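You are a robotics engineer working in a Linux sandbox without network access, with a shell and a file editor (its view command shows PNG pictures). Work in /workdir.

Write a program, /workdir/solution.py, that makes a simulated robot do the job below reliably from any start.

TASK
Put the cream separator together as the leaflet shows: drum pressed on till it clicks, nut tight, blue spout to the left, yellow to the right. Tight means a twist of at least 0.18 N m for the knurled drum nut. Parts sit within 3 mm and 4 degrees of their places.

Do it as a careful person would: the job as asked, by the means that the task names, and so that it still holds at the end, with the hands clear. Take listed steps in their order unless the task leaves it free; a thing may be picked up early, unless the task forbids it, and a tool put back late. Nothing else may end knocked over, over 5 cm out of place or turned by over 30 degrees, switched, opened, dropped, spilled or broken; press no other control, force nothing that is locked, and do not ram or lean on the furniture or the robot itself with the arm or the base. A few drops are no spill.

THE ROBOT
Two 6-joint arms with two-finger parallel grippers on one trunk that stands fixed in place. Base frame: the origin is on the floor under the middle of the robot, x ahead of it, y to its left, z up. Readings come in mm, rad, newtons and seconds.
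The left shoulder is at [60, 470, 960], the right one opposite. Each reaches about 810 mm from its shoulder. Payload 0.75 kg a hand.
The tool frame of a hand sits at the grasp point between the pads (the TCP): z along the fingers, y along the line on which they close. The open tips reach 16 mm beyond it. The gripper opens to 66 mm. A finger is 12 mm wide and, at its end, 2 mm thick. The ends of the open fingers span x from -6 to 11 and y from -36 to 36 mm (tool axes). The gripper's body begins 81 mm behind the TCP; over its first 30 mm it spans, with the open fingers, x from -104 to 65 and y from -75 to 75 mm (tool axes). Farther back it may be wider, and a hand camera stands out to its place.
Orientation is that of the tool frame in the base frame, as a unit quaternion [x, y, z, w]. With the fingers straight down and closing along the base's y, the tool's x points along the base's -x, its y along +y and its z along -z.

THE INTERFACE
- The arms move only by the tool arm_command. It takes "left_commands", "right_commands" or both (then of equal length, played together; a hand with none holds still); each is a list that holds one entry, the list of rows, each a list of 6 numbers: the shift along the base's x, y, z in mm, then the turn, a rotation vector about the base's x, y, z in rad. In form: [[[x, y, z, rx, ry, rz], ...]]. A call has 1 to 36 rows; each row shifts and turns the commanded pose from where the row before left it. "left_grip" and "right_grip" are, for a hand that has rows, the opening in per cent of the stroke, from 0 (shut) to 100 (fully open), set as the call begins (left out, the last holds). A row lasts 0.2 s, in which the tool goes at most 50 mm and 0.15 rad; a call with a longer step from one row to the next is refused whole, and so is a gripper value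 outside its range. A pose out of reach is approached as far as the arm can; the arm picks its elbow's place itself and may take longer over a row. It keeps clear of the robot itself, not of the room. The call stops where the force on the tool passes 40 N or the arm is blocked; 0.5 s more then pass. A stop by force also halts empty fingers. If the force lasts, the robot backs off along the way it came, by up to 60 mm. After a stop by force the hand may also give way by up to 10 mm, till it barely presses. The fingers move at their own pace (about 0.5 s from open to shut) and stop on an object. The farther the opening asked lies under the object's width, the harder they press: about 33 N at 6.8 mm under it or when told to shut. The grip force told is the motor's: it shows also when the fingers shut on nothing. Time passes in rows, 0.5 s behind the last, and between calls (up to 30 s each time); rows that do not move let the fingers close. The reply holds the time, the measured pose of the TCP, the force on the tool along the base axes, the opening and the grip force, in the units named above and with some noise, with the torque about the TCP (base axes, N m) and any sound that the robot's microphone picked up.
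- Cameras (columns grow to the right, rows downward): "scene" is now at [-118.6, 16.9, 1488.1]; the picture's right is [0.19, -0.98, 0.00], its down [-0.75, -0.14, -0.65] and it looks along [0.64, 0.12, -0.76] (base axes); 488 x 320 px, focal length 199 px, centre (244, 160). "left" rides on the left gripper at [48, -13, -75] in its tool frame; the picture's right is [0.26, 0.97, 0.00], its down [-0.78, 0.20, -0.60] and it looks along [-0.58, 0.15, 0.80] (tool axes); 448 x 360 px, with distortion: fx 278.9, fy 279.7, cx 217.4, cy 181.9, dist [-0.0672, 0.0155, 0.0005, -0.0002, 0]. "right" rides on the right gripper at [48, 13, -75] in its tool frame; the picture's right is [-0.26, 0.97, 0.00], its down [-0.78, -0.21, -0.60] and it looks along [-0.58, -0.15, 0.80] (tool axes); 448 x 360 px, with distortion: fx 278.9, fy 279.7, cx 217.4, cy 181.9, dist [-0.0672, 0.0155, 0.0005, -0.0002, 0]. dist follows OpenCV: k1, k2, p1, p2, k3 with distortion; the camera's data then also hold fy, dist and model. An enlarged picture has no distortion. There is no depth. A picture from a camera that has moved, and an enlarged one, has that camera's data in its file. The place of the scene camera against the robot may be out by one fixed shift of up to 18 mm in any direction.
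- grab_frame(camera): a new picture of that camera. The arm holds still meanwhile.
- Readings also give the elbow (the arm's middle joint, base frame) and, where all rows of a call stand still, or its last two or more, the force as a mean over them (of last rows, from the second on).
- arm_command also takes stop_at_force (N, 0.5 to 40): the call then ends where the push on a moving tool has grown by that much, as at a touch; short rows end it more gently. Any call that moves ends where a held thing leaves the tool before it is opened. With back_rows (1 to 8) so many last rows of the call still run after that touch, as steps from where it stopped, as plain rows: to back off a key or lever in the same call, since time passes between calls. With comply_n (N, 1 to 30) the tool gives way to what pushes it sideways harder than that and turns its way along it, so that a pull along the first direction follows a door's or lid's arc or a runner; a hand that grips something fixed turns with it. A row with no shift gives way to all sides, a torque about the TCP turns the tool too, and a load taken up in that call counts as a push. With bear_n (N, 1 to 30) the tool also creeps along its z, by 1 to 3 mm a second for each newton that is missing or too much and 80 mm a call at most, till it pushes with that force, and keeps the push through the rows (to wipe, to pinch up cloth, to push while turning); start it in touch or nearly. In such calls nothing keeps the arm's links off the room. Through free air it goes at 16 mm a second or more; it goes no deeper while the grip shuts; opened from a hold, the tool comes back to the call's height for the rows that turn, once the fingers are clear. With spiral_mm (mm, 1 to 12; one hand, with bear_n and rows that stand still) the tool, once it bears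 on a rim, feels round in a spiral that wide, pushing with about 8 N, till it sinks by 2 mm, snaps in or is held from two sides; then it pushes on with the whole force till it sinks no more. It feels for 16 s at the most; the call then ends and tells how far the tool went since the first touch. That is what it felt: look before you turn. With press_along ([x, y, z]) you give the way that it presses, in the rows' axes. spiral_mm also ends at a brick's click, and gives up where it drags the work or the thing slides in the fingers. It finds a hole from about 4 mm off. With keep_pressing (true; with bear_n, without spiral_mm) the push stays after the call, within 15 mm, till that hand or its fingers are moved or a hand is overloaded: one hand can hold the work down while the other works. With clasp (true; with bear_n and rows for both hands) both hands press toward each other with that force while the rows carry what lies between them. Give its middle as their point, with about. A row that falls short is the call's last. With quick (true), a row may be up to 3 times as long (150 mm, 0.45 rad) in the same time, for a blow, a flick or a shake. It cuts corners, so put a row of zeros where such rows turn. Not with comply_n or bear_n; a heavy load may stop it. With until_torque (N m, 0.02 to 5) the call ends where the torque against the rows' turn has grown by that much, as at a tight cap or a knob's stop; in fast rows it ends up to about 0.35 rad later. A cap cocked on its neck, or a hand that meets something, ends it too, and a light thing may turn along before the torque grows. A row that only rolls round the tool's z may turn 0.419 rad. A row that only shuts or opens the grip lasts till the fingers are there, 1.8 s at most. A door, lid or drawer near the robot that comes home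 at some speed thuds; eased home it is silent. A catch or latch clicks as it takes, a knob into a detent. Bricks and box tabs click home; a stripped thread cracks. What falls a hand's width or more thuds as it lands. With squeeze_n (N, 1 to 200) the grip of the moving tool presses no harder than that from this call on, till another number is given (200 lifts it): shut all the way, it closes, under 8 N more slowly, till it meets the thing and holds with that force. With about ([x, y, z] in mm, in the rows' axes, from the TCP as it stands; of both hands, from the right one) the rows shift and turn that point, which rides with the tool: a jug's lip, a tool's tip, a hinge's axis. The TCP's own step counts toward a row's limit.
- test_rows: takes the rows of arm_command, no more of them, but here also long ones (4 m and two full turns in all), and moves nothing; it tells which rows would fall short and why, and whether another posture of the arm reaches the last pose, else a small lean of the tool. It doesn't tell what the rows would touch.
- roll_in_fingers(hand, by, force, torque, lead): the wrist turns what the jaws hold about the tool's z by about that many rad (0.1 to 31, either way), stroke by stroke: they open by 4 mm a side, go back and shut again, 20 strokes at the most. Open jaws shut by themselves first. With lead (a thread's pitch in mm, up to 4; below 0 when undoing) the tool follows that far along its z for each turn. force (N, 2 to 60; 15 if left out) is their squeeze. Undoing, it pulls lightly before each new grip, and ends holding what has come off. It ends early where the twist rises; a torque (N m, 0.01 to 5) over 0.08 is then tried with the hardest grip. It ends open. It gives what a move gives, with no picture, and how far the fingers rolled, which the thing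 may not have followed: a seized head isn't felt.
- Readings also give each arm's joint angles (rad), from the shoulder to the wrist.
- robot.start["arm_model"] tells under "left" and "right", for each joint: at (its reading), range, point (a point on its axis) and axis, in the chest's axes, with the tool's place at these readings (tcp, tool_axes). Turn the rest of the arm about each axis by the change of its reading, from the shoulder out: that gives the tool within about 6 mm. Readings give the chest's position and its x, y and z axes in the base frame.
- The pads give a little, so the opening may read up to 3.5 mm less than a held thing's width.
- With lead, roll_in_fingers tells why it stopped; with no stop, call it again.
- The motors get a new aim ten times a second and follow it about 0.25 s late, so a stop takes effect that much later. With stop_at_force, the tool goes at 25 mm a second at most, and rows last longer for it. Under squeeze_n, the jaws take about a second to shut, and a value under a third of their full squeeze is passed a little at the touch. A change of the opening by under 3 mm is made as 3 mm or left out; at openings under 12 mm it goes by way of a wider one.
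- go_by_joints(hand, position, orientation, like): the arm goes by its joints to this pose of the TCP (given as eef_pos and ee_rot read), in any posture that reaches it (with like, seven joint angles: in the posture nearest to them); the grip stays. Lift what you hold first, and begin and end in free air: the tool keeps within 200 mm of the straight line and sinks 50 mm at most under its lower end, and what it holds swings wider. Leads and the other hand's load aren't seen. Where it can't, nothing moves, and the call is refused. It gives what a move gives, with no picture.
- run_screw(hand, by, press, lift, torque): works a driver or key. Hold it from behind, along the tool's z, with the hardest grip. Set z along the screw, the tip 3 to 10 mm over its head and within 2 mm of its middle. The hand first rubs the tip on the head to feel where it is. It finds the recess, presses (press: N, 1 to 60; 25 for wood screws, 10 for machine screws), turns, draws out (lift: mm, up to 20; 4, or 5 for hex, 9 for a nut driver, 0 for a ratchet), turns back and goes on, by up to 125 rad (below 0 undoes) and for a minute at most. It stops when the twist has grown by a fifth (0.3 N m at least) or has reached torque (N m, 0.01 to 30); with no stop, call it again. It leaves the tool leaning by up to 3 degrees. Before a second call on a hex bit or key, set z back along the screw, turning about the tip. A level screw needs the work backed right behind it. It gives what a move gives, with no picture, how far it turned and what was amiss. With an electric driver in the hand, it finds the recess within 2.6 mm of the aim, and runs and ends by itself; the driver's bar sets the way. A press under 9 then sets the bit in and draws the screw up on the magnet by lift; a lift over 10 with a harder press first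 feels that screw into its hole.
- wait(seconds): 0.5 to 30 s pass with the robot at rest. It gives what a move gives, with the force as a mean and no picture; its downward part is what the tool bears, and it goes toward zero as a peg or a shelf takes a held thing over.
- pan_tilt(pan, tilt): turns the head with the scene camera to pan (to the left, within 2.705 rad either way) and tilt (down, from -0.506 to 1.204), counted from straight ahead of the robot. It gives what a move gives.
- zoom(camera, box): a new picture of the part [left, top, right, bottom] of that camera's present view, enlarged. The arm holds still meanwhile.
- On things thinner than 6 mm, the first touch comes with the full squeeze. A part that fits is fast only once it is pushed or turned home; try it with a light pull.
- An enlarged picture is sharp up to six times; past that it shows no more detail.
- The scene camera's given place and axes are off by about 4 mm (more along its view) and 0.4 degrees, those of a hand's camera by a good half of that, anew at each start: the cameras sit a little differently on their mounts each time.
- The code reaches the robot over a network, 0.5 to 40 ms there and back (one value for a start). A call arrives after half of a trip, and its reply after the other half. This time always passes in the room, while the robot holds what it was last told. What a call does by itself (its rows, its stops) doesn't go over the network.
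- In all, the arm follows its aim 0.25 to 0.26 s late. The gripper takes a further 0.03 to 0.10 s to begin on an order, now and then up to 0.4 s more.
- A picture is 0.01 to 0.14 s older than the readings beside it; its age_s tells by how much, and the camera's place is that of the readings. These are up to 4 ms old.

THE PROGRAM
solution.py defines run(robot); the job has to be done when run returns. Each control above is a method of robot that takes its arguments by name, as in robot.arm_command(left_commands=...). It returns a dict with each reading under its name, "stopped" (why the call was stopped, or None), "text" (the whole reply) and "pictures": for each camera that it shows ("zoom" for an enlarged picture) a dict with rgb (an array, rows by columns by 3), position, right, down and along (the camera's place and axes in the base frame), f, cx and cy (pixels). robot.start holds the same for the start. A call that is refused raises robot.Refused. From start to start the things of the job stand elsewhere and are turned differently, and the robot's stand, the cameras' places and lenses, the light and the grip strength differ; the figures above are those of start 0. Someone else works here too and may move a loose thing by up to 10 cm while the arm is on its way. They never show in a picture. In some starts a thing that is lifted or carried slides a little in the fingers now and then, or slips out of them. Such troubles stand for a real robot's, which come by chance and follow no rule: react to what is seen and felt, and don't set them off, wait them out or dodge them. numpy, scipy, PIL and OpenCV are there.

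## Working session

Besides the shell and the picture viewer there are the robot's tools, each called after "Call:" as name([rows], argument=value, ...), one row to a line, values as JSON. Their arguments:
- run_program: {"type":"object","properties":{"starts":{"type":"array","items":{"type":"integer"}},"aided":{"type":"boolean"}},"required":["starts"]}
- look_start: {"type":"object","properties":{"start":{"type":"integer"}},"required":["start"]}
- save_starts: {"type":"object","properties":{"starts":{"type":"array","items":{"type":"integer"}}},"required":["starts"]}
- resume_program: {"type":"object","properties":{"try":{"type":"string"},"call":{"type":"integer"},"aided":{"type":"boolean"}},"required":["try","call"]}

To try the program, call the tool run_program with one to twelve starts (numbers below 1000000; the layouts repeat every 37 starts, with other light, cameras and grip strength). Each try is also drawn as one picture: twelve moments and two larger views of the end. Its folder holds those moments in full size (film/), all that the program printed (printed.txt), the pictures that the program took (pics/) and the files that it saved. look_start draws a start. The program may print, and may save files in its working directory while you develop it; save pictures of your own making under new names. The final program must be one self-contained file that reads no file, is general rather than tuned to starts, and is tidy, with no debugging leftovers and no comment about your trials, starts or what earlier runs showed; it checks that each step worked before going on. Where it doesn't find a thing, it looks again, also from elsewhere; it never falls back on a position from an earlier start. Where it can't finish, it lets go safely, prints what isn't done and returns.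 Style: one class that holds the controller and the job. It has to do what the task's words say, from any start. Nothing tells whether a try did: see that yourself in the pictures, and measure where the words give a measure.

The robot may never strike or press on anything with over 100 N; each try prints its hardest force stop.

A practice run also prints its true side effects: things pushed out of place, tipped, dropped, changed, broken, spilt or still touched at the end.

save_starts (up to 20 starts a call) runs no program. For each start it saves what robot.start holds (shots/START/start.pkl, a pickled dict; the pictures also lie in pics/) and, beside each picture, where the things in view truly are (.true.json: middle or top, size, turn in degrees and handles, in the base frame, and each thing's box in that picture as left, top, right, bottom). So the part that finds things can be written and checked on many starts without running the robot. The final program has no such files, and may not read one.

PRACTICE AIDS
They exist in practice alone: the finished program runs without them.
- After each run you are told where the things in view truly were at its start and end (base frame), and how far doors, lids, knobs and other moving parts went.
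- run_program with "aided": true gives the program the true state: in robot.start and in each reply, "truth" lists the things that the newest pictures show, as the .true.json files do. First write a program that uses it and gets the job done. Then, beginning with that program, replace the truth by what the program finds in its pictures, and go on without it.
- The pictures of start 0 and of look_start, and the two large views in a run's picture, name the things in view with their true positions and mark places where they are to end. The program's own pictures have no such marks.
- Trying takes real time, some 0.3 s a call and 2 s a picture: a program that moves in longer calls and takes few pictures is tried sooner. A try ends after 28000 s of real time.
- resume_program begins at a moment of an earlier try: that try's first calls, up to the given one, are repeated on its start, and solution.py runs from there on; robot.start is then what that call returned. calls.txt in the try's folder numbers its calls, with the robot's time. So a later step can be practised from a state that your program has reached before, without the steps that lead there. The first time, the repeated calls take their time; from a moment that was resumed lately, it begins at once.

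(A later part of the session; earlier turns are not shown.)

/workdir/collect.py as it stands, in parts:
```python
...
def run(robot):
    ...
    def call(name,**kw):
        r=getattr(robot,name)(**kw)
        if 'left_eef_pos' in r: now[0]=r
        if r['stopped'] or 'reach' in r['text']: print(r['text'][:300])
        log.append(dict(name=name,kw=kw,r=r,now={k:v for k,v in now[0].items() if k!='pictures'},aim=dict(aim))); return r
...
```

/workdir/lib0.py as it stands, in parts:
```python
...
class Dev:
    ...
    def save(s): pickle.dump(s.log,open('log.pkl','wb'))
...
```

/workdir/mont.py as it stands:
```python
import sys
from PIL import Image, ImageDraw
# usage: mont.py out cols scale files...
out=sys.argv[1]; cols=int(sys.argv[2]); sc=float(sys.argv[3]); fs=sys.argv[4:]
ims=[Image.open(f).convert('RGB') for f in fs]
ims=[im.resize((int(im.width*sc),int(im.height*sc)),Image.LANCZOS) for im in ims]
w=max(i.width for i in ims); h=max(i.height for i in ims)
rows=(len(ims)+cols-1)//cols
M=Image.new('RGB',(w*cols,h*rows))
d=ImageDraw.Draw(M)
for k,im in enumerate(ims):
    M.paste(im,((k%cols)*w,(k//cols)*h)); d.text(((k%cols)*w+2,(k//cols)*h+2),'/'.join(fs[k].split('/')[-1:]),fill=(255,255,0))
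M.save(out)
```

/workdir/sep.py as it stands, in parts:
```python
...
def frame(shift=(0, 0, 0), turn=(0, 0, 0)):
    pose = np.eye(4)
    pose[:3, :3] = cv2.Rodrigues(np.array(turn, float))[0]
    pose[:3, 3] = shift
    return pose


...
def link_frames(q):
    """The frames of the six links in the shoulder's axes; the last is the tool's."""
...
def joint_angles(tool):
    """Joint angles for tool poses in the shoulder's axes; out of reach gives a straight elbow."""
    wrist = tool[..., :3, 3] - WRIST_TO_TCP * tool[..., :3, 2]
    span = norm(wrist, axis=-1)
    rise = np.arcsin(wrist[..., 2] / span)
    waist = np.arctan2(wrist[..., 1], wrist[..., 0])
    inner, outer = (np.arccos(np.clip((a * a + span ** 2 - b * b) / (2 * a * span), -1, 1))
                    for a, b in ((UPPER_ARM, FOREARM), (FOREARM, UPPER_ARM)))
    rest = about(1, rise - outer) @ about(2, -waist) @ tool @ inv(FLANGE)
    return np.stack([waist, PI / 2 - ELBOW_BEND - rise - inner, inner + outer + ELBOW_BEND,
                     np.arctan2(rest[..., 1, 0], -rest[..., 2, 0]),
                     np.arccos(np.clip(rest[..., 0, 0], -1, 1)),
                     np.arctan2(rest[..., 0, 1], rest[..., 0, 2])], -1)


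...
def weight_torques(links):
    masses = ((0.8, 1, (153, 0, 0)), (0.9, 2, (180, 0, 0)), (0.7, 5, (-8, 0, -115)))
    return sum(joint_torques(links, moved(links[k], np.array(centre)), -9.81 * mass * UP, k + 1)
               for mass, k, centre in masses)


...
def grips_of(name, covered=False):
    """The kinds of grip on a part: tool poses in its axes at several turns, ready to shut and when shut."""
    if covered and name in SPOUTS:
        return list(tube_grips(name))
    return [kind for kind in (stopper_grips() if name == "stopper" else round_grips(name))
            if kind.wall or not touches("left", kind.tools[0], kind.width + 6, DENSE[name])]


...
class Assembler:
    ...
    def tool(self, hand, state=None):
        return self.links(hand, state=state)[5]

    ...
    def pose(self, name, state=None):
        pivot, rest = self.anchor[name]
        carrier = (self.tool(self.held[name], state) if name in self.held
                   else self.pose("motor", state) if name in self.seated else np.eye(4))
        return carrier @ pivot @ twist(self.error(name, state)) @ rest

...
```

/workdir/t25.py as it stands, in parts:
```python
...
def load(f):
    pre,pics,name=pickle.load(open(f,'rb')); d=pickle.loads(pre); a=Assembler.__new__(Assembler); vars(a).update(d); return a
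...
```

```bash
cd /workdir; awk '/PLAN stopper right w44 tilt 60/{f++} f==2' runs/044_start88/log.txt | head -130 | cut -c1-240; grep -a "TRUE blue" runs/044_start88/log.txt
```

```text
PLAN stopper right w44 tilt 60->60 final True cost 3.1 0.4s
CHECKPOINT sto839 call 840
  841 drive l 3 miss [1.2 0.7 3.4|0.2 -0.5 -0.5] F [3 0 3] w30.1 
  route right True 2.8s
  842 drive r 26 miss [1.8 -3.9 -0.1|-0.5 1.1 -0.4] F [-2 -7  2] w64.8 
 0843 match stopper q0.99/0.74 R:sto99/25,sto74/76 (-115.0 -56.6 -0.1 tilt 0.1 -0.1 yaw 60.9) err[ 0.1  0.3 -0. ] tt0
  844 drive r 4 miss [0.7 -2.2 0.0|-0.3 0.8 -0.4] F [1 1 1] w64.8 
 0845 match stopper q0.99/0.82 R:mot38,sto99/26,sto82/74,bow46 (-114.8 -57.1 -0.3 tilt 0.2 -0.1 yaw 60.9) err[ 0.4 -0.2 -0.2] tt0
  846 drive r 2 miss [0.5 -1.3 -0.4|-0.4 0.4 -0.0] F [0 1 2] w64.8 
 0847 match stopper q0.99/0.82 R:sto99/29,sto82/70,bow21 (-115.0 -56.9 -0.4 tilt 0.1 -0.1 yaw 60.9) err[ 0.1  0.1 -0.3] tt0
  848 drive r 1 miss [1.2 -1.8 -0.3|-0.1 0.1 -0.3] F [-1 -5  1] w64.8 
  849 drive r 1 miss [1.2 -1.7 -0.1|-0.1 0.1 -0.4] F [-1 -3  0] w64.8 
  850 drive r 1 miss [-0.1 -0.4 -0.3|-0.0 0.1 -0.2] F [-1 -5  1] w64.8 
  851 grip r 0 -> 42.8 f33.0
  852 drive r 2 miss [0.0 -0.6 -4.2|-0.8 0.3 -0.2] F [-1 -1 -3] w42.8 
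 0853 match stopper q1.00/0.88 R:sto100/29,sto88/47 (-114.4 -58.6 9.4 tilt -0.0 0.7 yaw 60.8) err[ 0.5  0.1 -0.5] tt1
  854 drive r 36 miss [-0.2 2.6 -2.4|0.1 0.1 -0.2] F [-7 -9 -3] w42.8 
  855 grip l 66 -> 66.0 f0.0
  856 drive l 3 miss [-2.0 2.0 3.2|-0.2 -0.4 0.0] F [-6  5 -4] w66.0 
 0859 match bowl q0.71 S:blu20,bow69/135 L:bow72/273 R:bow70/90,sto37 (-0.5 0.5 200.0 tilt 0.0 0.0) err[ 0.6  0.5 -0. ] tt0
  860 drive r 1 miss [0.8 1.2 -1.2|-0.3 0.3 0.0] F [ 7 10  1] w42.8 
  861 drive r 1 miss [0.7 0.4 -0.4|0.1 -0.1 0.1] F [7 9 2] w42.8 
  862 drive r 1 miss [0.4 -0.3 0.3|-0.0 0.0 -0.2] F [-1 -3 -3] w42.8 
 0867 match stopper q0.75/0.84 S: L:sto74/110 R:sto82/29,sto84/49 S:blu23 L:sto72/48 (0.4 -0.1 231.2 tilt -0.1 0.0 yaw 89.7) err[ 0.3 -0.1 -0.7] tt0
  868 drive r 3 miss [-0.3 -0.0 11.8|0.1 -1.1 -0.1] F [ 1  3 13] w42.8 {'push': 4, 'learn': False}
 0873 match stopper q0.76/0.84 S: L:sto71/97 R:sto91/29,sto84/49 S:blu24 L:sto80/40 (0.0 0.5 220.3 tilt -0.4 -0.2 yaw 89.9) err[ 0.6 -0.6 -0.6] tt1
  874 drive r 2 miss [-1.0 -0.5 5.6|0.2 -0.6 0.1] F [ 2  4 15] w42.8 {'push': 12, 'learn': False}
 0879 match stopper q0.74/0.86 S:cha39 L:sto71/95 R:sto90/29,sto86/49 S:blu25 L:sto72/39 (-0.2 0.6 213.6 tilt -0.4 -0.1 yaw 90.0) err[ 0.5 -0.6 -0.3] tt1
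  880 drive r 1 miss [-0.6 -0.4 1.1|-0.1 -0.3 0.1] F [ 0  3 17] w42.8 {'push': 18, 'learn': False}
 0885 match stopper q0.78/0.86 S:cha43 L:sto75/93 R:sto96/29,sto86/48 S:blu26 L:sto69/36 (-0.2 0.7 209.2 tilt -0.1 0.1 yaw 90.1) err[ 0.7 -0.2 -0.7] tt1
  886 drive r 1 miss [-0.9 -0.3 -0.6|-0.1 -0.0 0.1] F [ 0  0 18] w42.8 {'push': 24, 'learn': False}
 0891 match stopper q0.84/0.80 S: L:sto83/73 R:sto93/29,sto80/48 S:blu24 L:sto80/30 (-0.2 1.1 207.6 tilt -0.1 -0.1 yaw 90.2) err[ 0.6  0.  -0.3] tt1
  892 drive r 1 miss [-1.1 -0.3 -0.6|0.1 -0.1 -0.1] F [-3 -5 18] w42.8 {'push': 30, 'learn': False}
 0897 match stopper q0.82/0.82 S: L:sto79/73 R:sto95/29,sto82/49 S:blu25 L:sto79/30 (-0.3 0.9 207.7 tilt -0.0 -0.0 yaw 89.9) err[ 0.7 -0.1 -0.2] tt0
 897 PRESS True
  898 drive r 1 miss [-0.1 0.1 0.0|0.0 0.2 -0.1] F [ 5  9 -1] w42.8 {'learn': False}
  899 grip r 64 -> 63.9 f0.0
  900 drive r 6 miss [-0.3 -0.2 -0.2|-0.0 -0.1 0.0] F [ 5 10  1] w63.9 
 0905 match stopper q0.84/0.58 S: L:sto80/80,sto68/86 R:sto90/27,sto52/74 S:blu24 L:sto89/34,sto45/28 (-0.2 0.3 206.8 tilt 0.1 -0.0 yaw 89.9) err[ 0.9 -0.8 -1.1] tt0
TRANSFER stopper True [0.22 1.38 0.08 0.  ]
TRUE stopper [ -1.    1.  207.9] yaw -90.0 tilt 0 foot [208. 312.] motor [515.0, -25.0, 820.0] -90.0
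CHECKPOINT right call 906
  907 drive l 3 miss [1.0 -1.9 2.9|-0.0 -0.4 0.0] F [0 0 2] w66.0 
  908 grip r 66 -> 63.9 f0.0
  909 drive r 20 miss [-0.6 -1.0 0.5|-0.5 -0.2 -0.5] F [-8 -3 -2] w63.9 
 0915 match blue spout q0.78/0.09 S:blu77/86,blu17/60 L:blu74/68,blu3/85 R:blu82/85 S:blu84/45,blu23/28 L:blu76/45,blu3/63,bow35 R:blu76/49 (-0.1 0.8 112.2 tilt 0.0 0.2 yaw 179.5) err[11.2  1.1  0.1] tt0
 0915b match blue spout q0.80/0.14 S:blu82/106,blu8/69 L:blu84/86,blu17/85 R:blu66/88 S:blu90/59,blu12/33 L:blu85/60,blu16/63,bow29 R:blu79/51 (-0.1 0.8 112.2 tilt 0.0 0.2 yaw -160.2) err[-2.8 -1.3  0.1] tt0
 0918 match yellow spout q0.84/0.78 S:blu19,yel84/108,yel87/52 L:blu0,yel84/116 R:yel73/77,yel67/87 S:blu26,yel94/63,yel89/26 L:blu3,yel88/78,bow32 R:yel80/52,yel82/52 (-0.4 1.3 138.0 tilt 0.1 -0.1 yaw -0.3) err[0.5 0.3 0. ] tt0
 0921 match chamber q0.70 S:blu15,cha77/60 L:cha69/159,bow49 R:cha67/150 S:blu23,cha74/35 L:blu4,cha69/107,bow32 R:cha71/99 (0.1 1.2 163.8 tilt 0.1 -0.1) err[ 0.1  0.1 -0.2] tt0
 0924 match bowl q0.79 S:mot46,blu18,bow75/385 L:blu4,bow85/50 R:bow84/62 S:blu23,bow82/330 L:blu4,bow84/41 R:bow81/49 (-0.4 0.3 200.6 tilt 0.1 -0.1) err[-0.3  0.2  0.6] tt0
 0927 match stopper q0.79/0.71 S:sto82/62,sto72/50 L: R: S:blu23,sto72/28,sto68/24 L:blu4 R: (0.8 0.7 206.9 tilt 0.5 0.1 yaw 89.9) err[ 2.3 -0.2 -1. ] tt0
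INSPECT []
EST blu[-0.1  0.7]179.3 yel[-0.4  1.3]-0.3 cha[0.  1.2] flo[ 0.5 -0. ] bow[-0.4  0.3] sto[0.8 0.7]89.9
TRU blu[-11.   0.]-164/886 yel[-1.  1.]0/912 cha[0. 1.]-152/943 flo[0. 0.]-111/949 bow[0. 0.]170/1000 sto[-1.  1.]-90/1018 motor [515.0, -25.0] -90.0
  928 drive l 3 miss [0.5 2.6 1.4|-0.0 -0.3 -0.3] F [2 0 3] w66.0 
  929 drive r 3 miss [1.3 0.9 -1.4|-0.1 0.2 0.1] F [3 0 3] w63.9 
END calls 929 real 2283s sim 1055s cpu 107s {'zoom': (379, 175), 'grab_frame': (86, 53), 'arm_command': (448, 1809), 'wait': (15, 18), 'pan_tilt': (1, 1)}
TRUE blue spout [-165.2   30.5   -0. ] yaw 119.0 tilt 0 foot [ 0. 32.] motor [515.0, -25.0, 820.0] -90.0
TRUE blue spout [  0.   -1.3 112. ] yaw -180.0 tilt 0 foot [112. 144.] motor [515.0, -25.0, 820.0] -90.0
```

```bash
cd /workdir; for d in runs/04[0134]_*; do echo $d $(grep -a -B3 "^STROKE" $d/log.txt | grep -a "push" | head -4 | sed 's/.*drive \(.\) \([0-9]*\).*miss \[\([^|]*\)|.*F \(\[[^]]*\]\).*/\1\2[\3]\4/') $(grep -a -c "^STROKE.* None" $d/log.txt); done; python mont.py v/a.png 3 0.55 runs/044_start99/ov/0265_right.jpg runs/044_start99/ov/0298_right.jpg runs/044_start99/ov/0307_right.jpg runs/044_start99/ov/0310_left.jpg runs/044_start99/ov/0310_scene.jpg runs/044_start99/ov/0321_scene.jpg
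```

```text
runs/040_start41 r15[2.3 0.6 -4.0][ 0 -1 -2] r15[2.6 0.7 2.0][-3 -4 0] r15[1.5 0.4 3.0][-3 -3 0] r14[0.9 0.2 2.5][-6 -7 3] 3
runs/040_start43 r14[0.6 0.5 0.2][-6 -5 1] r14[1.7 0.9 1.5][-6 -6 1] r14[1.8 1.1 -0.8][-4 -4 -1] r14[2.0 0.8 -2.6][-4 -4 0] 0
runs/040_start44 r17[1.5 -0.8 0.6][-3 -4 0] r17[1.3 -0.7 -0.7][-1 -4 0] r17[2.3 -0.6 0.6][-6 -6 0] r17[2.2 -0.6 0.0][-8 -7 2] 0
runs/040_start45 r17[-0.2 1.6 -1.9][-5 -7 1] r17[0.9 2.0 -3.1][-2 -4 -1] r17[2.0 2.3 -1.4][-4 -6 1] r17[0.5 1.7 -2.9][-3 -4 0] 1
runs/040_start47 r16[-0.0 0.9 -1.8][-4 -5 0] r16[1.8 2.4 2.5][-4 -6 2] r15[0.9 1.8 1.9][-4 -4 2] r15[1.2 1.6 3.1][-6 -6 2] 2
runs/040_start48 r19[1.2 0.6 1.1][-4 -6 1] r19[-0.7 0.4 0.2][-5 -7 1] r19[0.5 0.3 0.0][-5 -6 1] r19[1.0 0.4 5.4][-5 -6 1] 0
runs/041_start50 r19[0.1 -0.1 1.1][-2 -5 0] r19[1.0 -0.0 2.2][-1 -4 1] r19[1.4 0.1 0.5][-1 -3 -1] r19[0.5 -0.3 -1.3][-3 -6 0] 0
runs/041_start52 r16[1.3 0.6 0.9][-5 -5 0] r16[1.5 0.1 -0.2][-3 -5 1] r16[2.3 0.4 0.2][-4 -6 1] r16[2.7 0.8 0.0][-6 -7 2] 0
runs/041_start55 r16[2.9 1.1 -1.3][-4 -5 0] r16[2.5 1.5 -2.6][-5 -6 -1] r16[6.1 3.0 3.3][-4 -6 0] r16[5.1 2.4 1.9][-5 -7 1] 1
runs/041_start60 r15[0.4 1.0 0.5][-6 -6 1] r15[1.3 1.3 -0.3][-4 -4 0] r15[1.2 1.3 0.3][-2 -3 0] r15[2.0 1.6 1.3][-3 -5 1] 0
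runs/041_start63 r15[-0.8 -0.2 2.0][-4 -6 2] r15[0.0 0.2 0.7][-5 -6 2] r15[-0.4 0.1 1.0][-4 -5 1] r15[0.5 0.6 2.2][-3 -5 1] 0
runs/041_start64 r15[0.1 0.1 0.2][-6 -7 1] r15[1.7 0.9 1.4][-5 -6 1] r15[3.7 2.0 -1.0][-6 -7 2] r15[4.3 2.4 -0.5][-6 -6 -1] 0
runs/041_start65 r12[1.7 0.2 0.0][ 8 4 -1] r12[1.1 -0.6 2.4][3 2 0] r12[1.1 -0.3 0.4][4 1 1] r12[0.9 -0.5 0.6][6 3 1] 0
runs/041_start66 r26[1.3 1.3 -1.0][-3 -5 0] r26[1.7 1.1 -0.2][-3 -5 0] r26[1.9 0.8 2.2][-2 -5 -1] r26[1.6 0.6 1.8][-4 -5 1] 0
runs/041_start67 r14[1.5 5.4 -0.6][2 1 0] r14[0.9 4.5 -4.9][ 3 1 -2] r14[1.8 6.4 -1.8][ 0 -1 0] r14[1.0 5.6 -2.7][ 1 -2 0] 2
runs/041_start69 l15[-1.2 -1.2 -0.5][-9 3 0] l15[-0.9 -0.9 0.9][-13 6 0] l15[-1.4 -1.6 0.7][-8 4 0] l15[-1.8 -1.8 1.5][-9 4 0] 0
runs/043_start102 r12[0.7 -0.1 0.1][6 4 0] r12[-0.4 -0.7 -0.4][6 3 0] r12[0.6 -0.6 1.5][9 6 0] r12[0.7 -0.5 3.0][ 7 5 -1] 0
runs/043_start103 r20[0.1 0.2 -1.4][-4 -6 0] r20[1.6 1.1 0.8][-4 -6 2] r20[2.2 1.4 0.1][-6 -7 2] r20[1.9 0.8 -2.5][-6 -7 1] 0
runs/043_start104 r14[2.9 2.1 2.0][10 7 -1] r14[1.6 1.0 0.8][3 2 0] r14[1.9 0.7 -1.4][ 6 1 -2] r14[3.3 2.7 1.0][ 8 4 -3] 2
runs/043_start70 r9[1.0 1.4 -1.2][7 4 0] r9[1.7 2.2 -0.3][ 7 5 -4] r9[2.2 3.0 -0.3][8 6 0] r9[2.3 3.1 0.1][ 9 5 -2] 2
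runs/043_start72 r15[0.2 0.7 2.2][1 1 2] r15[0.6 0.7 -5.0][6 3 0] r15[0.7 0.8 1.0][ 0 -1 3] r15[2.5 2.2 1.1][4 3 0] 0
runs/043_start73 r19[1.5 -0.4 1.2][-5 -7 0] r19[0.9 -0.7 0.4][-5 -6 0] r19[1.0 -0.8 0.4][-3 -6 0] r19[2.4 -0.8 0.9][-2 -4 0] 0
runs/043_start75 r14[1.3 0.7 1.2][ 3 0 -1] r14[1.7 1.1 -0.8][ 0 -2 0] r14[1.9 1.2 -1.8][ 0 0 -1] r14[1.9 1.2 -0.8][ 0 -3 0] 0
runs/043_start77 r19[1.7 -1.0 0.6][-4 -5 0] r19[1.9 -0.8 1.1][-3 -5 1] r19[3.8 -0.4 2.3][-3 -5 1] r19[2.6 -0.5 -0.2][-6 -6 1] 0
runs/043_start79 r13[1.0 1.4 -0.5][ 5 1 -3] r13[2.1 2.3 0.3][ 9 6 -4] r13[2.1 2.3 -1.6][10 4 -4] r13[2.3 2.6 -1.2][10 5 -4] 1
runs/043_start83 0
runs/043_start94 r10[1.9 0.4 0.5][-5 -5 2] r10[2.1 0.7 0.9][-4 -5 1] r10[2.9 1.1 1.4][-7 -6 1] r10[2.4 0.7 0.2][-6 -6 2] 0
runs/043_start95 r16[1.0 0.1 3.0][-4 -5 1] r16[-0.2 -0.4 -1.7][-3 -5 -1] r16[0.7 0.1 -1.4][-3 -4 1] r16[1.3 0.3 0.5][-5 -6 1] 0
runs/044_start105 r16[1.3 0.9 1.5][-5 -5 2] r16[2.2 1.1 0.5][-4 -5 1] r16[3.0 1.4 2.6][-5 -6 2] r16[5.8 2.4 6.6][-2 -5 2] 0
runs/044_start108 r20[1.8 -0.5 0.7][-3 -4 1] r20[2.1 -0.2 0.0][-4 -7 1] r20[3.1 -0.2 0.0][-3 -4 1] r20[3.9 0.2 -0.1][-4 -5 1] 0
runs/044_start120 r19[2.0 -0.6 0.2][-2 -5 0] r19[3.6 -0.6 1.0][-2 -4 0] r19[4.6 -0.2 0.9][-4 -6 1] r19[6.4 -0.7 0.5][ 0 -4 0] 1
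runs/044_start84 r15[2.6 0.2 1.2][-4 -6 -1] r15[3.3 0.9 0.1][-3 -4 0] r15[3.3 0.5 -0.7][-4 -5 1] r15[4.6 1.6 -1.8][-5 -7 -1] 0
runs/044_start86 r15[-0.2 -0.1 0.2][ -8 -10 2] r15[2.0 0.9 2.3][-3 -4 1] r15[2.3 0.7 1.4][-4 -6 1] r15[1.9 1.0 1.2][-6 -8 1] 0
runs/044_start88 r16[3.2 0.6 0.7][-4 -5 2] r16[3.1 0.7 1.3][-3 -6 1] r16[3.9 1.0 1.0][-3 -4 1] r16[3.8 0.7 -0.5][-3 -4 0] 0
runs/044_start90 l15[0.3 0.6 -1.0][-9 3 -1] l15[0.1 0.2 0.3][-9 3 -1] l15[0.2 0.4 0.3][-12 4 -1] l15[0.2 0.8 -0.1][-10 3 -1] 0
runs/044_start91 l18[-0.2 0.5 0.2][-8 2 0] l18[-0.9 -1.3 2.7][-7 3 0] l18[-1.2 -1.4 2.6][-8 3 -1] l18[-1.0 -1.0 2.6][-9 3 0] 0
runs/044_start93 l9[0.9 0.4 1.3][-9 2 1] l9[0.8 0.4 0.5][-10 4 0] l9[1.4 2.2 -0.4][-10 4 1] l9[0.8 0.7 -0.2][-9 2 0] 0
runs/044_start96 l15[-0.4 -0.7 0.6][-12 6 0] l15[-0.1 -0.5 0.7][-11 6 -1] l15[-0.3 -0.4 0.5][-8 5 1] l15[-0.7 -1.1 0.7][-9 5 0] 0
runs/044_start98 l16[-1.2 -0.8 1.1][-10 4 1] l16[-1.8 -3.0 2.2][-10 5 1] l16[-2.2 -3.5 1.1][-10 4 0] l16[-1.6 -2.6 1.7][-12 8 1] 0
runs/044_start99 r15[2.7 2.7 -1.8][ 7 3 -3] 2
```

View /workdir/v/a.png

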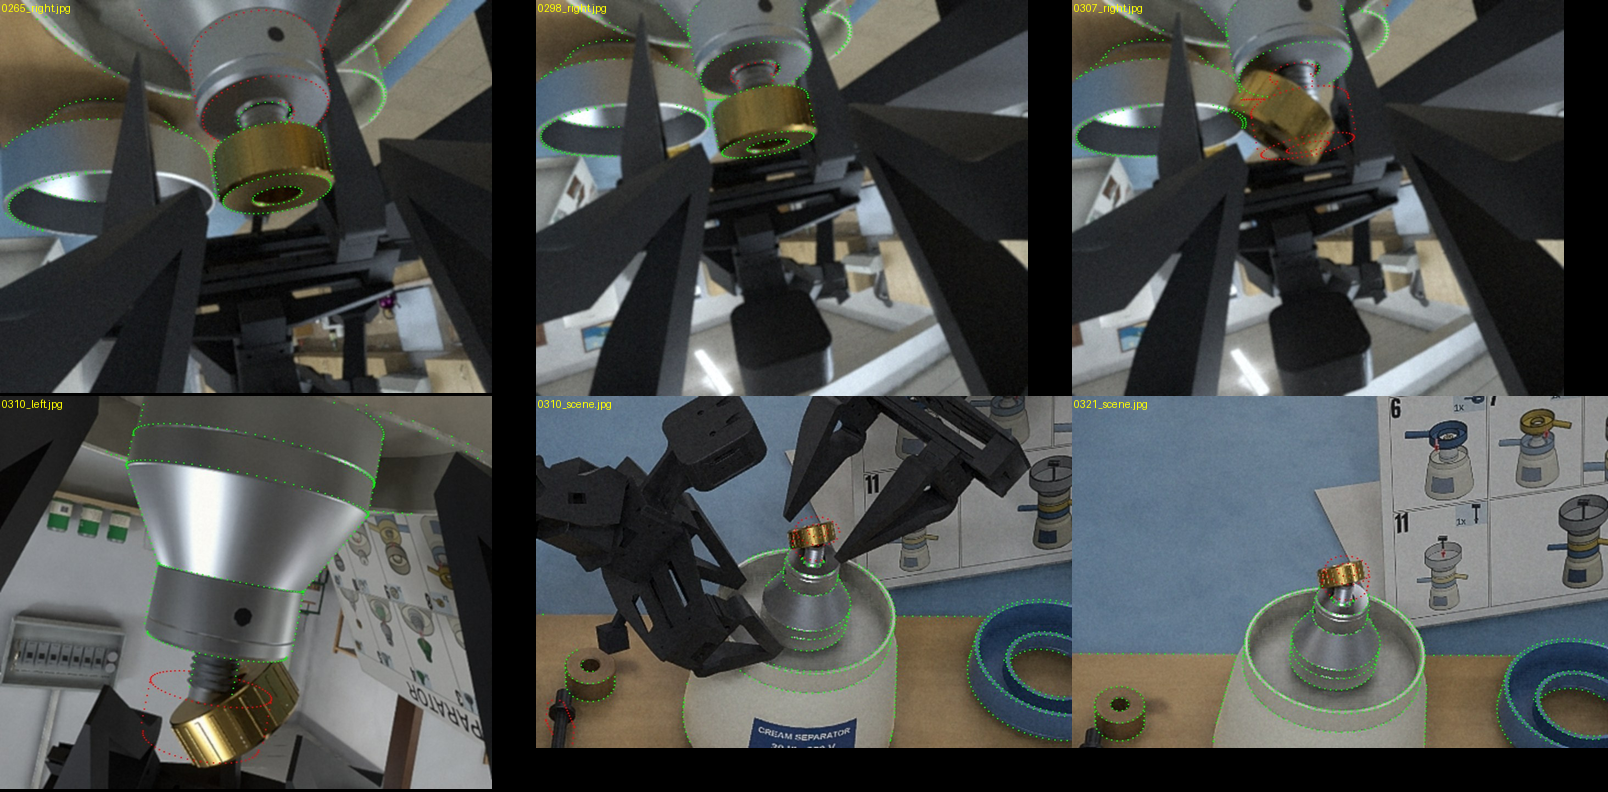

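```bash
cd /workdir; cat > t33.py <<'E'
from t25 import *
R=pickle.load(open('runs/044_start99/rec.pkl','rb'))
for n,k,kw,r in R:
    if n in (271,272,273,302,303,304,305):
        print(n,{a:(b if 'commands' not in a else len(b[0])) for a,b in kw.items()},[l for l in r['text'].split('\n') if l.startswith(('t:','right_')) or not l.startswith(('left','chest','head'))])
a=load('runs/044_start99/ov/0265.pkl'); T=a.tool('right'); print(inv(a.pose('nut'))@T, np.degrees(np.arccos(-T[2,2])),a.q['right'])
for k in grips_of('nut')[4:10]: print(k.tools[0][:3,3], np.degrees(np.arccos(-k.tools[0][2,2])))
E
OMP_NUM_THREADS=1 python t33.py; grep -a -h "grip . 0 ->" runs/04[0134]*/log.txt | grep -a -v "f3[0-9]\|f2[0-9]" | awk '{print $6,$7}' | sort -n | awk '{k=int($1)" "substr($2,1,2); c[k]++} END{for(k in c) print k,c[k]}' | sort -n | tr '\n' ';'
```

```text
271 {'right_commands': 2} ['t: 291.4', 'right_eef_pos: [519.7, -128.5, 960.1]', 'right_ee_rot: [0.824, -0.401, -0.343, -0.207]', 'right_contact_force: [3.2, 1.7, -1.4]', 'right_moment: [0.05, -0.03, -0.05]', 'right_gripper_width: 46.4', 'right_grasp_force: 0.1', 'right_joint angles: [0.386, 0.981, 0.0, 0.529, 0.822, 1.751, -1.747]', 'right_elbow: [322.0, -364.0, 1076.8]', "right joints allow a turn about the tool's z of: [4.712, -1.222]"]
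272 {'right_commands': 3, 'right_grip': 0.0, 'squeeze_n': 8} ['t: 293.8', 'right_eef_pos: [518.9, -128.9, 969.4]', 'right_ee_rot: [0.826, -0.398, -0.338, -0.211]', 'right_contact_force: [-8.2, -2.5, -1.0]', 'right_mean force: [3.49, 0.99, 0.19]', 'right_moment: [0.02, -0.04, -0.01]', 'right_gripper_width: 14.8', 'right_grasp_force: 0.0', 'right_joint angles: [0.386, 0.963, 0.0, 0.531, 0.82, 1.754, -1.747]', 'right_elbow: [320.0, -365.2, 1081.9]', "right joints allow a turn about the tool's z of: [4.712, -1.222]"]
273 {'right_commands': 3, 'right_grip': 69.6969696969697} ['t: 295.1', 'right_eef_pos: [519.9, -128.0, 969.7]', 'right_ee_rot: [0.826, -0.399, -0.336, -0.214]', 'right_contact_force: [5.7, 2.8, 0.6]', 'right_mean force: [2.8, 1.05, 0.56]', 'right_moment: [-0.04, 0.08, 0.0]', 'right_gripper_width: 45.8', 'right_grasp_force: 0.1', 'right_joint angles: [0.386, 0.965, 0.0, 0.524, 0.82, 1.751, -1.744]', 'right_elbow: [320.1, -364.0, 1081.9]', "right joints allow a turn about the tool's z of: [4.712, -1.222]"]
302 {'right_commands': 2} ['t: 341.6', 'right_eef_pos: [520.0, -129.7, 959.7]', 'right_ee_rot: [0.796, -0.393, -0.396, -0.233]', 'right_contact_force: [-12.3, -4.3, -0.5]', 'right_moment: [0.0, -0.12, -0.05]', 'right_gripper_width: 45.8', 'right_grasp_force: 0.1', 'right_joint angles: [0.356, 1.014, 0.0, 0.531, 0.946, 1.768, -1.756]', 'right_elbow: [328.0, -370.0, 1067.8]', "right joints allow a turn about the tool's z of: [4.712, -1.222]"]
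303 {'right_commands': 3, 'right_grip': 0.0, 'squeeze_n': 8} ['t: 344.3', 'right_eef_pos: [519.4, -129.5, 955.6]', 'right_ee_rot: [0.795, -0.394, -0.399, -0.23]', 'right_contact_force: [-9.0, -3.4, 0.3]', 'right_mean force: [-5.55, -1.93, 0.12]', 'right_moment: [-0.04, -0.14, 0.0]', 'right_gripper_width: 28.3', 'right_grasp_force: 8.8', 'right_joint angles: [0.356, 1.019, 0.0, 0.538, 0.948, 1.768, -1.758]', 'right_elbow: [329.0, -370.1, 1066.0]', "right joints allow a turn about the tool's z of: [4.712, -1.222]"]
304 {'right_commands': 15} ['t: 347.9', 'right_eef_pos: [520.3, -135.5, 953.4]', 'right_ee_rot: [-0.37, 0.81, 0.195, 0.412]', 'right_contact_force: [6.6, 3.1, -2.6]', 'right_moment: [0.01, 0.06, 0.11]', 'right_gripper_width: 28.3', 'right_grasp_force: 8.8', 'right_joint angles: [0.534, 0.337, 0.0, 1.768, 1.166, 0.295, -1.339]', 'right_elbow: [193.9, -390.9, 1223.1]', "right joints allow a turn about the tool's z of: [4.363, -1.745]"]
305 {'right_commands': 3, 'right_grip': 69.6969696969697} ['t: 349.2', 'right_eef_pos: [519.8, -136.3, 953.0]', 'right_ee_rot: [-0.37, 0.811, 0.193, 0.41]', 'right_contact_force: [4.1, 2.1, -3.7]', 'right_mean force: [4.66, 2.18, -2.39]', 'right_moment: [-0.03, -0.04, 0.02]', 'right_gripper_width: 46.3', 'right_grasp_force: 0.0', 'right_joint angles: [0.536, 0.335, 0.0, 1.77, 1.145, 0.293, -1.319]', 'right_elbow: [193.1, -390.9, 1224.0]', "right joints allow a turn about the tool's z of: [4.363, -1.745]"]
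[[ 0.33 -0.89 -0.31  1.71]
 [-0.63 -0.45  0.63 -6.45]
 [-0.7  -0.01 -0.71 20.88]
 [ 0.    0.    0.    1.  ]] 44.80319853322512 [ 0.38  0.95  0.58  0.82  1.74 -1.77]
[-2.23  0.   20.36] 29.999999999999993
[-3.53  0.   20.06] 37.50000000000001
[-4.06  0.   19.47] 45.00000000000001
[-4.34  0.   18.59] 52.5
[-3.56  0.   17.43] 59.999999999999986
[-3.54  0.   16.01] 67.5
0 f0 1;0 f1 5;14 f0 2;20 f3 15;20 f4 13;20 f5 3;21 f3 3;21 f4 3;21 f5 1;21 f6 2;27 f2 1;27 f4 2;27 f5 17;27 f6 62;27 f7 84;27 f8 76;27 f9 15;28 f4 3;28 f5 17;28 f6 116;28 f7 217;28 f8 419;28 f9 172;
```

```bash
cd /workdir; cat > t34.py <<'E'
from t25 import *
import glob
rows=[]
for f in sorted(glob.glob('runs/04[0134]_*/rec.pkl')):
    R=[e for e in pickle.load(open(f,'rb')) if 'right_eef_pos' in e[3]]
    for (n0,k0,kw0,r0),(n,k,kw,r) in zip(R,R[1:]):
        for h in SIDE:
            # hand h did not move by command in this call
            cmd=kw.get(h+'_commands')
            if cmd is not None and np.abs(cmd[0]).max()>1e-6: continue
            if k0!='arm_command' or h+'_commands' not in kw0 or np.abs(kw0[h+'_commands'][0]).max()<1e-6: continue
            if r['t']-r0['t']<0.5: continue
            d=np.subtract(r[h+'_eef_pos'],r0[h+'_eef_pos']); q=np.array(r0[h+'_joint angles'])[[0,1,3,4,5,6]]
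            rows.append((norm(d),*q,cmd is not None,len(kw0[h+'_commands'][0]),n,int(f.split('start')[1].split('/')[0])))
rows=np.array(rows); np.save('v/drift.npy',rows); print(len(rows))
for lo,hi in zip([.3,.45,.5,.55,.6,.65,.7,.8,1,1.3,1.7],[.45,.5,.55,.6,.65,.7,.8,1,1.3,1.7,3]):
    for g in (0,1):
        m=(rows[:,3]>=lo)&(rows[:,3]<hi)&(rows[:,7]==g)
        if m.sum(): print(lo,hi,'grip' if g else 'idle',m.sum(),np.percentile(rows[m,0],[50,90,100]).round(1),end=' | ')
    print()
print(rows[np.argsort(-rows[:,0])[:25]])
E
OMP_NUM_THREADS=1 python t34.py
```

```text
6182
0.3 0.45 idle 4 [0.4 0.7 0.8] | 0.3 0.45 grip 4 [4.6 5.1 5.3] | 
0.45 0.5 idle 9 [0.4 2.1 3.8] | 0.45 0.5 grip 77 [ 1.7  4.3 14.8] | 
0.5 0.55 idle 10 [1.  1.2 1.3] | 0.5 0.55 grip 325 [ 1.3  3.5 10.3] | 
0.55 0.6 idle 2 [0.8 1.  1.1] | 0.55 0.6 grip 193 [1.7 5.6 9.9] | 
0.6 0.65 idle 15 [0.8 1.2 2.2] | 0.6 0.65 grip 208 [1.1 3.  9.9] | 
0.65 0.7 idle 23 [0.6 1.  1.3] | 0.65 0.7 grip 283 [1.1 3.1 9.7] | 
0.7 0.8 idle 130 [0.9 1.5 2.2] | 0.7 0.8 grip 182 [1.1 2.6 6.3] | 
0.8 1 idle 650 [0.6 1.6 6.6] | 0.8 1 grip 361 [ 1.   2.8 12.5] | 
1 1.3 idle 541 [0.5 1.4 4.2] | 1 1.3 grip 654 [ 0.9  2.9 12.9] | 
1.3 1.7 idle 137 [0.9 2.  3.3] | 1.3 1.7 grip 1207 [ 1.1  3.8 17.1] | 
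1.7 3 idle 855 [0.9 1.4 2.3] | 1.7 3 grip 312 [0.9 2.2 8. ] | 
[[ 17.08   1.12   0.74   1.3   -0.78   0.46   0.97   1.     5.    55.    52.  ]
 [ 14.8    0.55   1.     0.5    0.77   1.44  -1.34   1.     2.   283.    47.  ]
 [ 13.63   0.56   1.     0.48   0.77   1.43  -1.34   1.     2.   336.    41.  ]
 [ 13.55   0.74   0.56   1.42   0.19   0.26  -0.1    1.     4.   445.   120.  ]
 [ 12.94   0.69   0.82   1.05  -0.12   0.23   0.04   1.     4.   681.    94.  ]
 [ 12.87   0.75   0.57   1.42   0.56   0.29  -0.79   1.     4.   520.    52.  ]
 [ 12.82   0.73   0.57   1.41   0.65   0.33  -0.83   1.     4.   457.    63.  ]
 [ 12.55   0.75   0.57   1.42   0.56   0.29  -0.79   1.     4.   513.    52.  ]
 [ 12.5    1.12   0.97   0.87  -0.07   0.57  -0.05   1.     5.   950.   102.  ]
 [ 12.03   0.7    0.56   1.44   0.77   0.32  -0.81   1.     4.   566.    45.  ]
 [ 11.96   0.72   0.57   1.4    0.56   0.34  -0.72   1.     4.   489.    60.  ]
 [ 11.08   0.39   0.59   1.56   1.7    0.69  -2.     1.     4.   537.    79.  ]
 [ 11.01   0.63   0.59   1.3    0.3    0.47  -0.48   1.     4.   485.    43.  ]
 [ 10.91   0.76   0.58   1.31  -0.07   0.47   0.21   1.     4.   500.   120.  ]
 [ 10.86   0.69   0.82   1.05  -0.1    0.24   0.02   1.     4.   688.    94.  ]
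 [ 10.85   0.55   0.53   1.42   0.41   0.46  -0.55   1.     4.   440.    44.  ]
 [ 10.79   0.76   0.59   1.31  -0.07   0.48   0.21   1.     4.   493.   120.  ]
 [ 10.75   0.72   0.57   1.41   0.66   0.34  -0.84   1.     4.   464.    63.  ]
 [ 10.71   0.39   0.59   1.56   1.7    0.69  -2.     1.     4.   530.    79.  ]
 [ 10.59   0.72   0.57   1.41   0.59   0.34  -0.75   1.     4.   482.    60.  ]
 [ 10.54   0.63   0.59   1.29   0.31   0.47  -0.48   1.     4.   492.    43.  ]
 [ 10.35   0.62   0.58   1.31   0.32   0.49  -0.48   1.     4.   473.    43.  ]
 [ 10.33   0.54   1.03   0.55   0.89   1.41  -1.55   1.    15.   514.    98.  ]
 [ 10.05   0.54   1.03   0.54   0.89   1.42  -1.54   1.    15.   376.    98.  ]
 [  9.98   0.57   0.59   1.39   0.79   0.41  -1.03   1.     4.   551.   102.  ]]
```

```bash
cd /workdir; cat > t35.py <<'E'
from t25 import *
np.set_printoptions(precision=3)
def hist(run,hand,n0,n1,ck):
    R=pickle.load(open(f'runs/{run}/rec.pkl','rb')); a=load(f'runs/{run}/ov/{ck:04d}.pkl'); aim=a.aim[hand].copy()
    for n,k,kw,r in R:
        if ck<n<=n1 and k=='arm_command':
            for row in (kw.get(hand+'_commands') or [[]])[0]:
                aim[:3,3]+=row[:3]; aim[:3,:3]=frame(turn=row[3:])[:3,:3]@aim[:3,:3]
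            qc=joint_angles(inv(frame(SHOULDERS[hand]))@aim); q=np.array(r[hand+'_joint angles'])[[0,1,3,4,5,6]]
            print(n,'t%.1f'%r['t'],len((kw.get(hand+'_commands') or [[]])[0]),'cmd',qc,'meas-cmd',((q-qc)*1000).round().astype(int),'z %.1f %.1f'%(aim[2,3],r[hand+'_eef_pos'][2]),r[hand+'_gripper_width'])
hist('044_start99','right',265,275,265); print(); hist('044_start99','right',298,306,298)
E
OMP_NUM_THREADS=1 python t35.py; grep -a -B8 -A3 "^  283 grip" runs/040_start47/log.txt | cut -c1-150
```

```text
266 t286.6 2 cmd [ 0.39   0.966  0.517  0.836  1.757 -1.736] meas-cmd [ -8 -10  61 -16 -20 -25] z 973.4 959.8 46.4
267 t287.5 2 cmd [ 0.391  0.969  0.514  0.833  1.761 -1.732] meas-cmd [ -9  -4  48 -13 -16 -22] z 972.1 959.3 46.4
268 t288.4 2 cmd [ 0.392  0.973  0.51   0.837  1.762 -1.73 ] meas-cmd [ -8  -6  50 -17 -17 -24] z 971.7 959.3 46.4
269 t289.4 2 cmd [ 0.392  0.976  0.507  0.836  1.764 -1.726] meas-cmd [ -8  -9  53 -10 -19 -25] z 970.7 959.6 46.4
270 t290.3 2 cmd [ 0.39   0.979  0.503  0.832  1.766 -1.724] meas-cmd [ -6   2  40  -6 -14 -14] z 969.5 956.7 46.4
271 t291.4 2 cmd [ 0.39   0.952  0.502  0.831  1.761 -1.735] meas-cmd [ -4  29  27  -9 -10 -12] z 984.9 960.1 46.4
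272 t293.8 3 cmd [ 0.39   0.952  0.502  0.831  1.761 -1.735] meas-cmd [ -4  11  29 -11  -7 -12] z 984.9 969.4 14.8
273 t295.1 3 cmd [ 0.39   0.952  0.502  0.831  1.761 -1.735] meas-cmd [ -4  13  22 -11 -10  -9] z 984.9 969.7 45.8
274 t297.5 9 cmd [ 0.403  0.532  1.297  0.893  1.073 -1.546] meas-cmd [ -5  33   9 -10  -3 -14] z 980.7 958.7 45.8
275 t299.2 6 cmd [ 0.335  0.471  1.299  0.872  1.164 -1.538] meas-cmd [  9  30  13  -6 -12  -8] z 1010.0 988.2 45.8

299 t338.8 2 cmd [ 0.36   1.004  0.512  0.962  1.776 -1.748] meas-cmd [ -4 -11  60 -18 -20 -27] z 973.2 960.2 45.8
300 t339.7 2 cmd [ 0.355  1.007  0.509  0.963  1.779 -1.744] meas-cmd [  1   2  44 -12 -14 -19] z 972.4 958.2 45.8
301 t340.6 2 cmd [ 0.356  1.009  0.505  0.958  1.779 -1.744] meas-cmd [  0   0  47 -12 -16 -19] z 971.8 957.5 45.8
302 t341.6 2 cmd [ 0.354  1.009  0.502  0.962  1.779 -1.747] meas-cmd [  2   5  29 -16 -11  -9] z 973.2 959.7 45.8
303 t344.3 3 cmd [ 0.354  1.009  0.502  0.962  1.779 -1.747] meas-cmd [  2  10  36 -14 -11 -11] z 973.2 955.6 28.3
304 t347.9 15 cmd [ 0.543  0.302  1.763  1.149  0.289 -1.313] meas-cmd [ -9  35   5  17   6 -26] z 975.2 953.4 28.3
305 t349.2 3 cmd [ 0.543  0.302  1.763  1.149  0.289 -1.313] meas-cmd [-7 33  7 -4  4 -6] z 975.2 953.0 46.3
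306 t352.8 15 cmd [ 0.36   1.009  0.503  0.959  1.78  -1.744] meas-cmd [ -6  -9  59 -13 -22 -24] z 972.7 959.4 46.3
  275 drive r 17 miss [-0.9 -0.8 -2.0|-0.1 0.3 0.2] F [-9 -6 -1] w45.8 
 0276 match nut q0.65 R:mot38,dru36,cov33,nut65/133 (0.3 -0.2 172.4 tilt 0.3 0.2) err[ 0.4 -0.2  0.4] tt0
  277 drive r 1 miss [0.9 0.3 1.5|0.0 -0.1 -0.2] F [8 5 0] w45.8 
  278 drive r 1 miss [-0.5 -0.4 -2.6|-0.2 0.2 -0.2] F [11  6  0] w45.8 
  279 drive r 1 miss [-1.4 -0.2 -4.7|-0.1 0.5 0.1] F [-3 -1  0] w45.8 
  280 drive r 1 miss [-1.7 -0.8 2.1|-0.0 0.2 0.3] F [-8 -6 -2] w45.8 
  281 drive r 1 miss [1.6 0.3 -6.5|-0.3 0.4 -0.4] F [7 4 0] w45.8 
  282 drive r 1 miss [-1.8 -1.2 -1.2|-0.1 0.1 0.1] F [ 2  1 -3] w45.8 
  283 grip r 0 -> 0.0 f12.8
  284 grip r 46 -> 45.8 f0.1
STROKE ((0, 16), 8, 0) None h172.4 rel 77 z936 motor [515.0, -26.0] -90 helper [-1  2 20] [  4.6  40.3 130.6]
  285 drive r 9 miss [2.4 2.7 -1.6|0.3 0.6 0.1] F [ 6  5 -1] w45.8 
```

```bash
cd /workdir; cat > t36.py <<'E'
from t25 import *
import glob,re
np.set_printoptions(precision=2)
rows=[]
for d in sorted(glob.glob('runs/04[0134]_*')):
    R=pickle.load(open(d+'/rec.pkl','rb')); cks={int(os.path.basename(f)[:4]):f for f in glob.glob(d+'/ov/????.pkl')}
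    aim=None; last=None; prev={}
    nxt={}
    for i,(n,k,kw,r) in enumerate(R):
        if k=='arm_command':
            for h in SIDE:
                cmd=kw.get(h+'_commands')
                if cmd is None or aim is None: continue
                still=np.abs(cmd[0]).max()<1e-6
                if still and last and prev.get(h) and not r['stopped']:
                    q0=np.array(last[h+'_joint angles'])[[0,1,3,4,5,6]]; q1=np.array(r[h+'_joint angles'])[[0,1,3,4,5,6]]
                    qc=joint_angles(inv(frame(SHOULDERS[h]))@aim[h]); w=weight_torques(link_frames(q0))
                    off=q0-JOINT_GIVE*w-qc
                    rows.append((*q0,*off*1000,*(q1-q0)*1000,w[1],kw.get(h+'_grip',-1),kw.get('squeeze_n',0),last[h+'_gripper_width'],r[h+'_gripper_width'],prev[h],*np.subtract(r[h+'_eef_pos'],last[h+'_eef_pos'])))
                prev[h]=0 if still else len(cmd[0])
                for row in cmd[0]:
                    aim[h][:3,3]+=row[:3]; aim[h][:3,:3]=frame(turn=row[3:])[:3,:3]@aim[h][:3,:3]
            if r['stopped'] or 'out of reach' in r['text']: aim=None
        if 'left_eef_pos' in r: last=r
        if aim is None and n in cks: aim={h:v.copy() for h,v in load(cks[n]).aim.items()}
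rows=np.array(rows); np.save('v/drift.npy',rows); print(rows.shape)
E
OMP_NUM_THREADS=1 python t36.py; cat > t37.py <<'E'
import numpy as np
np.set_printoptions(precision=1,suppress=True,linewidth=200)
r=np.load('v/drift.npy'); q,off,dq,w,g,sq,w0,w1,prev,d=r[:,:6],r[:,6:12],r[:,12:18],*r[:,18:24].T,r[:,24:]
for nm,m in (('close light',(g==0)&(sq==8)),('close firm',(g==0)&(sq>8)),('open',g>0)):
  for lo,hi in ((0,.62),(.62,1),(1,3)):
    mm=m&(q[:,2]>lo)&(q[:,2]<=hi); print(nm,lo,hi,mm.sum(),'|dz|',np.percentile(abs(d[mm,2]),[50,90,99]))
    o=off[mm,1]+0.5*off[mm,2]; z=d[mm,2]
    print('    ',[(a,int(((o>a)&(o<=a+5)).sum()),float(z[(o>a)&(o<=a+5)].mean().round(1)),float(z[(o>a)&(o<=a+5)].std().round(1))) for a in range(-25,30,5) if ((o>a)&(o<=a+5)).sum()>2])
E
python t37.py
```

```text
(4407, 27)
close light 0 0.62 483 |dz| [1.  3.6 7.9]
     [(-15, 141, -1.7, 2.0), (-10, 247, -0.8, 1.4), (-5, 3, -0.6, 1.5), (0, 4, 1.2, 2.5), (5, 18, 0.2, 2.0), (10, 39, 2.1, 3.5), (15, 25, 2.0, 1.6), (20, 6, 4.1, 2.0)]
close light 0.62 1 501 |dz| [0.7 2.7 5.3]
     [(-20, 7, -2.2, 1.4), (-15, 219, -0.9, 1.2), (-10, 203, -0.6, 1.4), (-5, 19, -0.3, 1.7), (5, 13, 0.7, 2.5), (10, 23, 1.2, 1.3), (15, 12, 1.5, 1.6)]
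close light 1 3 223 |dz| [0.6 1.5 2.4]
     [(-15, 8, 0.2, 1.0), (-10, 100, 0.6, 0.8), (-5, 30, 0.3, 0.8), (0, 3, 0.9, 0.7), (5, 9, -0.1, 0.4), (10, 64, -0.1, 0.7), (15, 8, 0.4, 1.6)]
close firm 0 0.62 4 |dz| [0.3 1.1 1.4]
     [(10, 3, 0.7, 0.5)]
close firm 0.62 1 143 |dz| [0.2 1.2 1.9]
     [(-20, 5, -0.9, 0.8), (-15, 23, -0.1, 0.4), (-10, 38, 0.0, 0.4), (-5, 9, 0.1, 0.4), (0, 5, 0.1, 0.1), (5, 7, 0.3, 0.1), (10, 29, 0.2, 0.6), (15, 22, 0.4, 0.8), (20, 5, 0.8, 0.5)]
close firm 1 3 521 |dz| [0.2 0.6 1.5]
     [(-20, 6, -0.3, 0.3), (-15, 69, -0.2, 0.4), (-10, 131, -0.0, 0.3), (-5, 64, 0.0, 0.3), (0, 29, 0.0, 0.4), (5, 50, 0.2, 0.7), (10, 120, 0.0, 0.4), (15, 47, 0.3, 0.4), (20, 4, 0.5, 0.6)]
open 0 0.62 202 |dz| [0.9 3.1 4.4]
     [(-20, 3, -1.1, 0.8), (-15, 79, -1.3, 1.3), (-10, 91, 0.6, 1.4), (-5, 21, 1.5, 1.8), (10, 3, -0.3, 0.6)]
open 0.62 1 476 |dz| [0.4 2.6 6.4]
     [(-25, 4, -2.4, 0.6), (-20, 13, -4.9, 1.6), (-15, 33, -0.7, 1.3), (-10, 127, 0.1, 0.7), (-5, 55, 0.4, 1.0), (0, 21, 0.8, 1.6), (5, 39, 0.2, 1.3), (10, 128, 0.3, 1.0), (15, 40, 1.0, 1.1), (20, 12, 3.1, 1.7)]
open 1 3 1814 |dz| [0.4 3.1 8.6]
     [(-25, 73, -3.7, 3.1), (-20, 138, -3.6, 2.7), (-15, 237, -1.5, 2.2), (-10, 473, -0.2, 0.9), (-5, 146, 0.3, 1.0), (0, 155, -0.1, 0.4), (5, 264, -0.2, 0.8), (10, 245, -0.1, 1.0), (15, 74, 0.5, 1.0)]
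```

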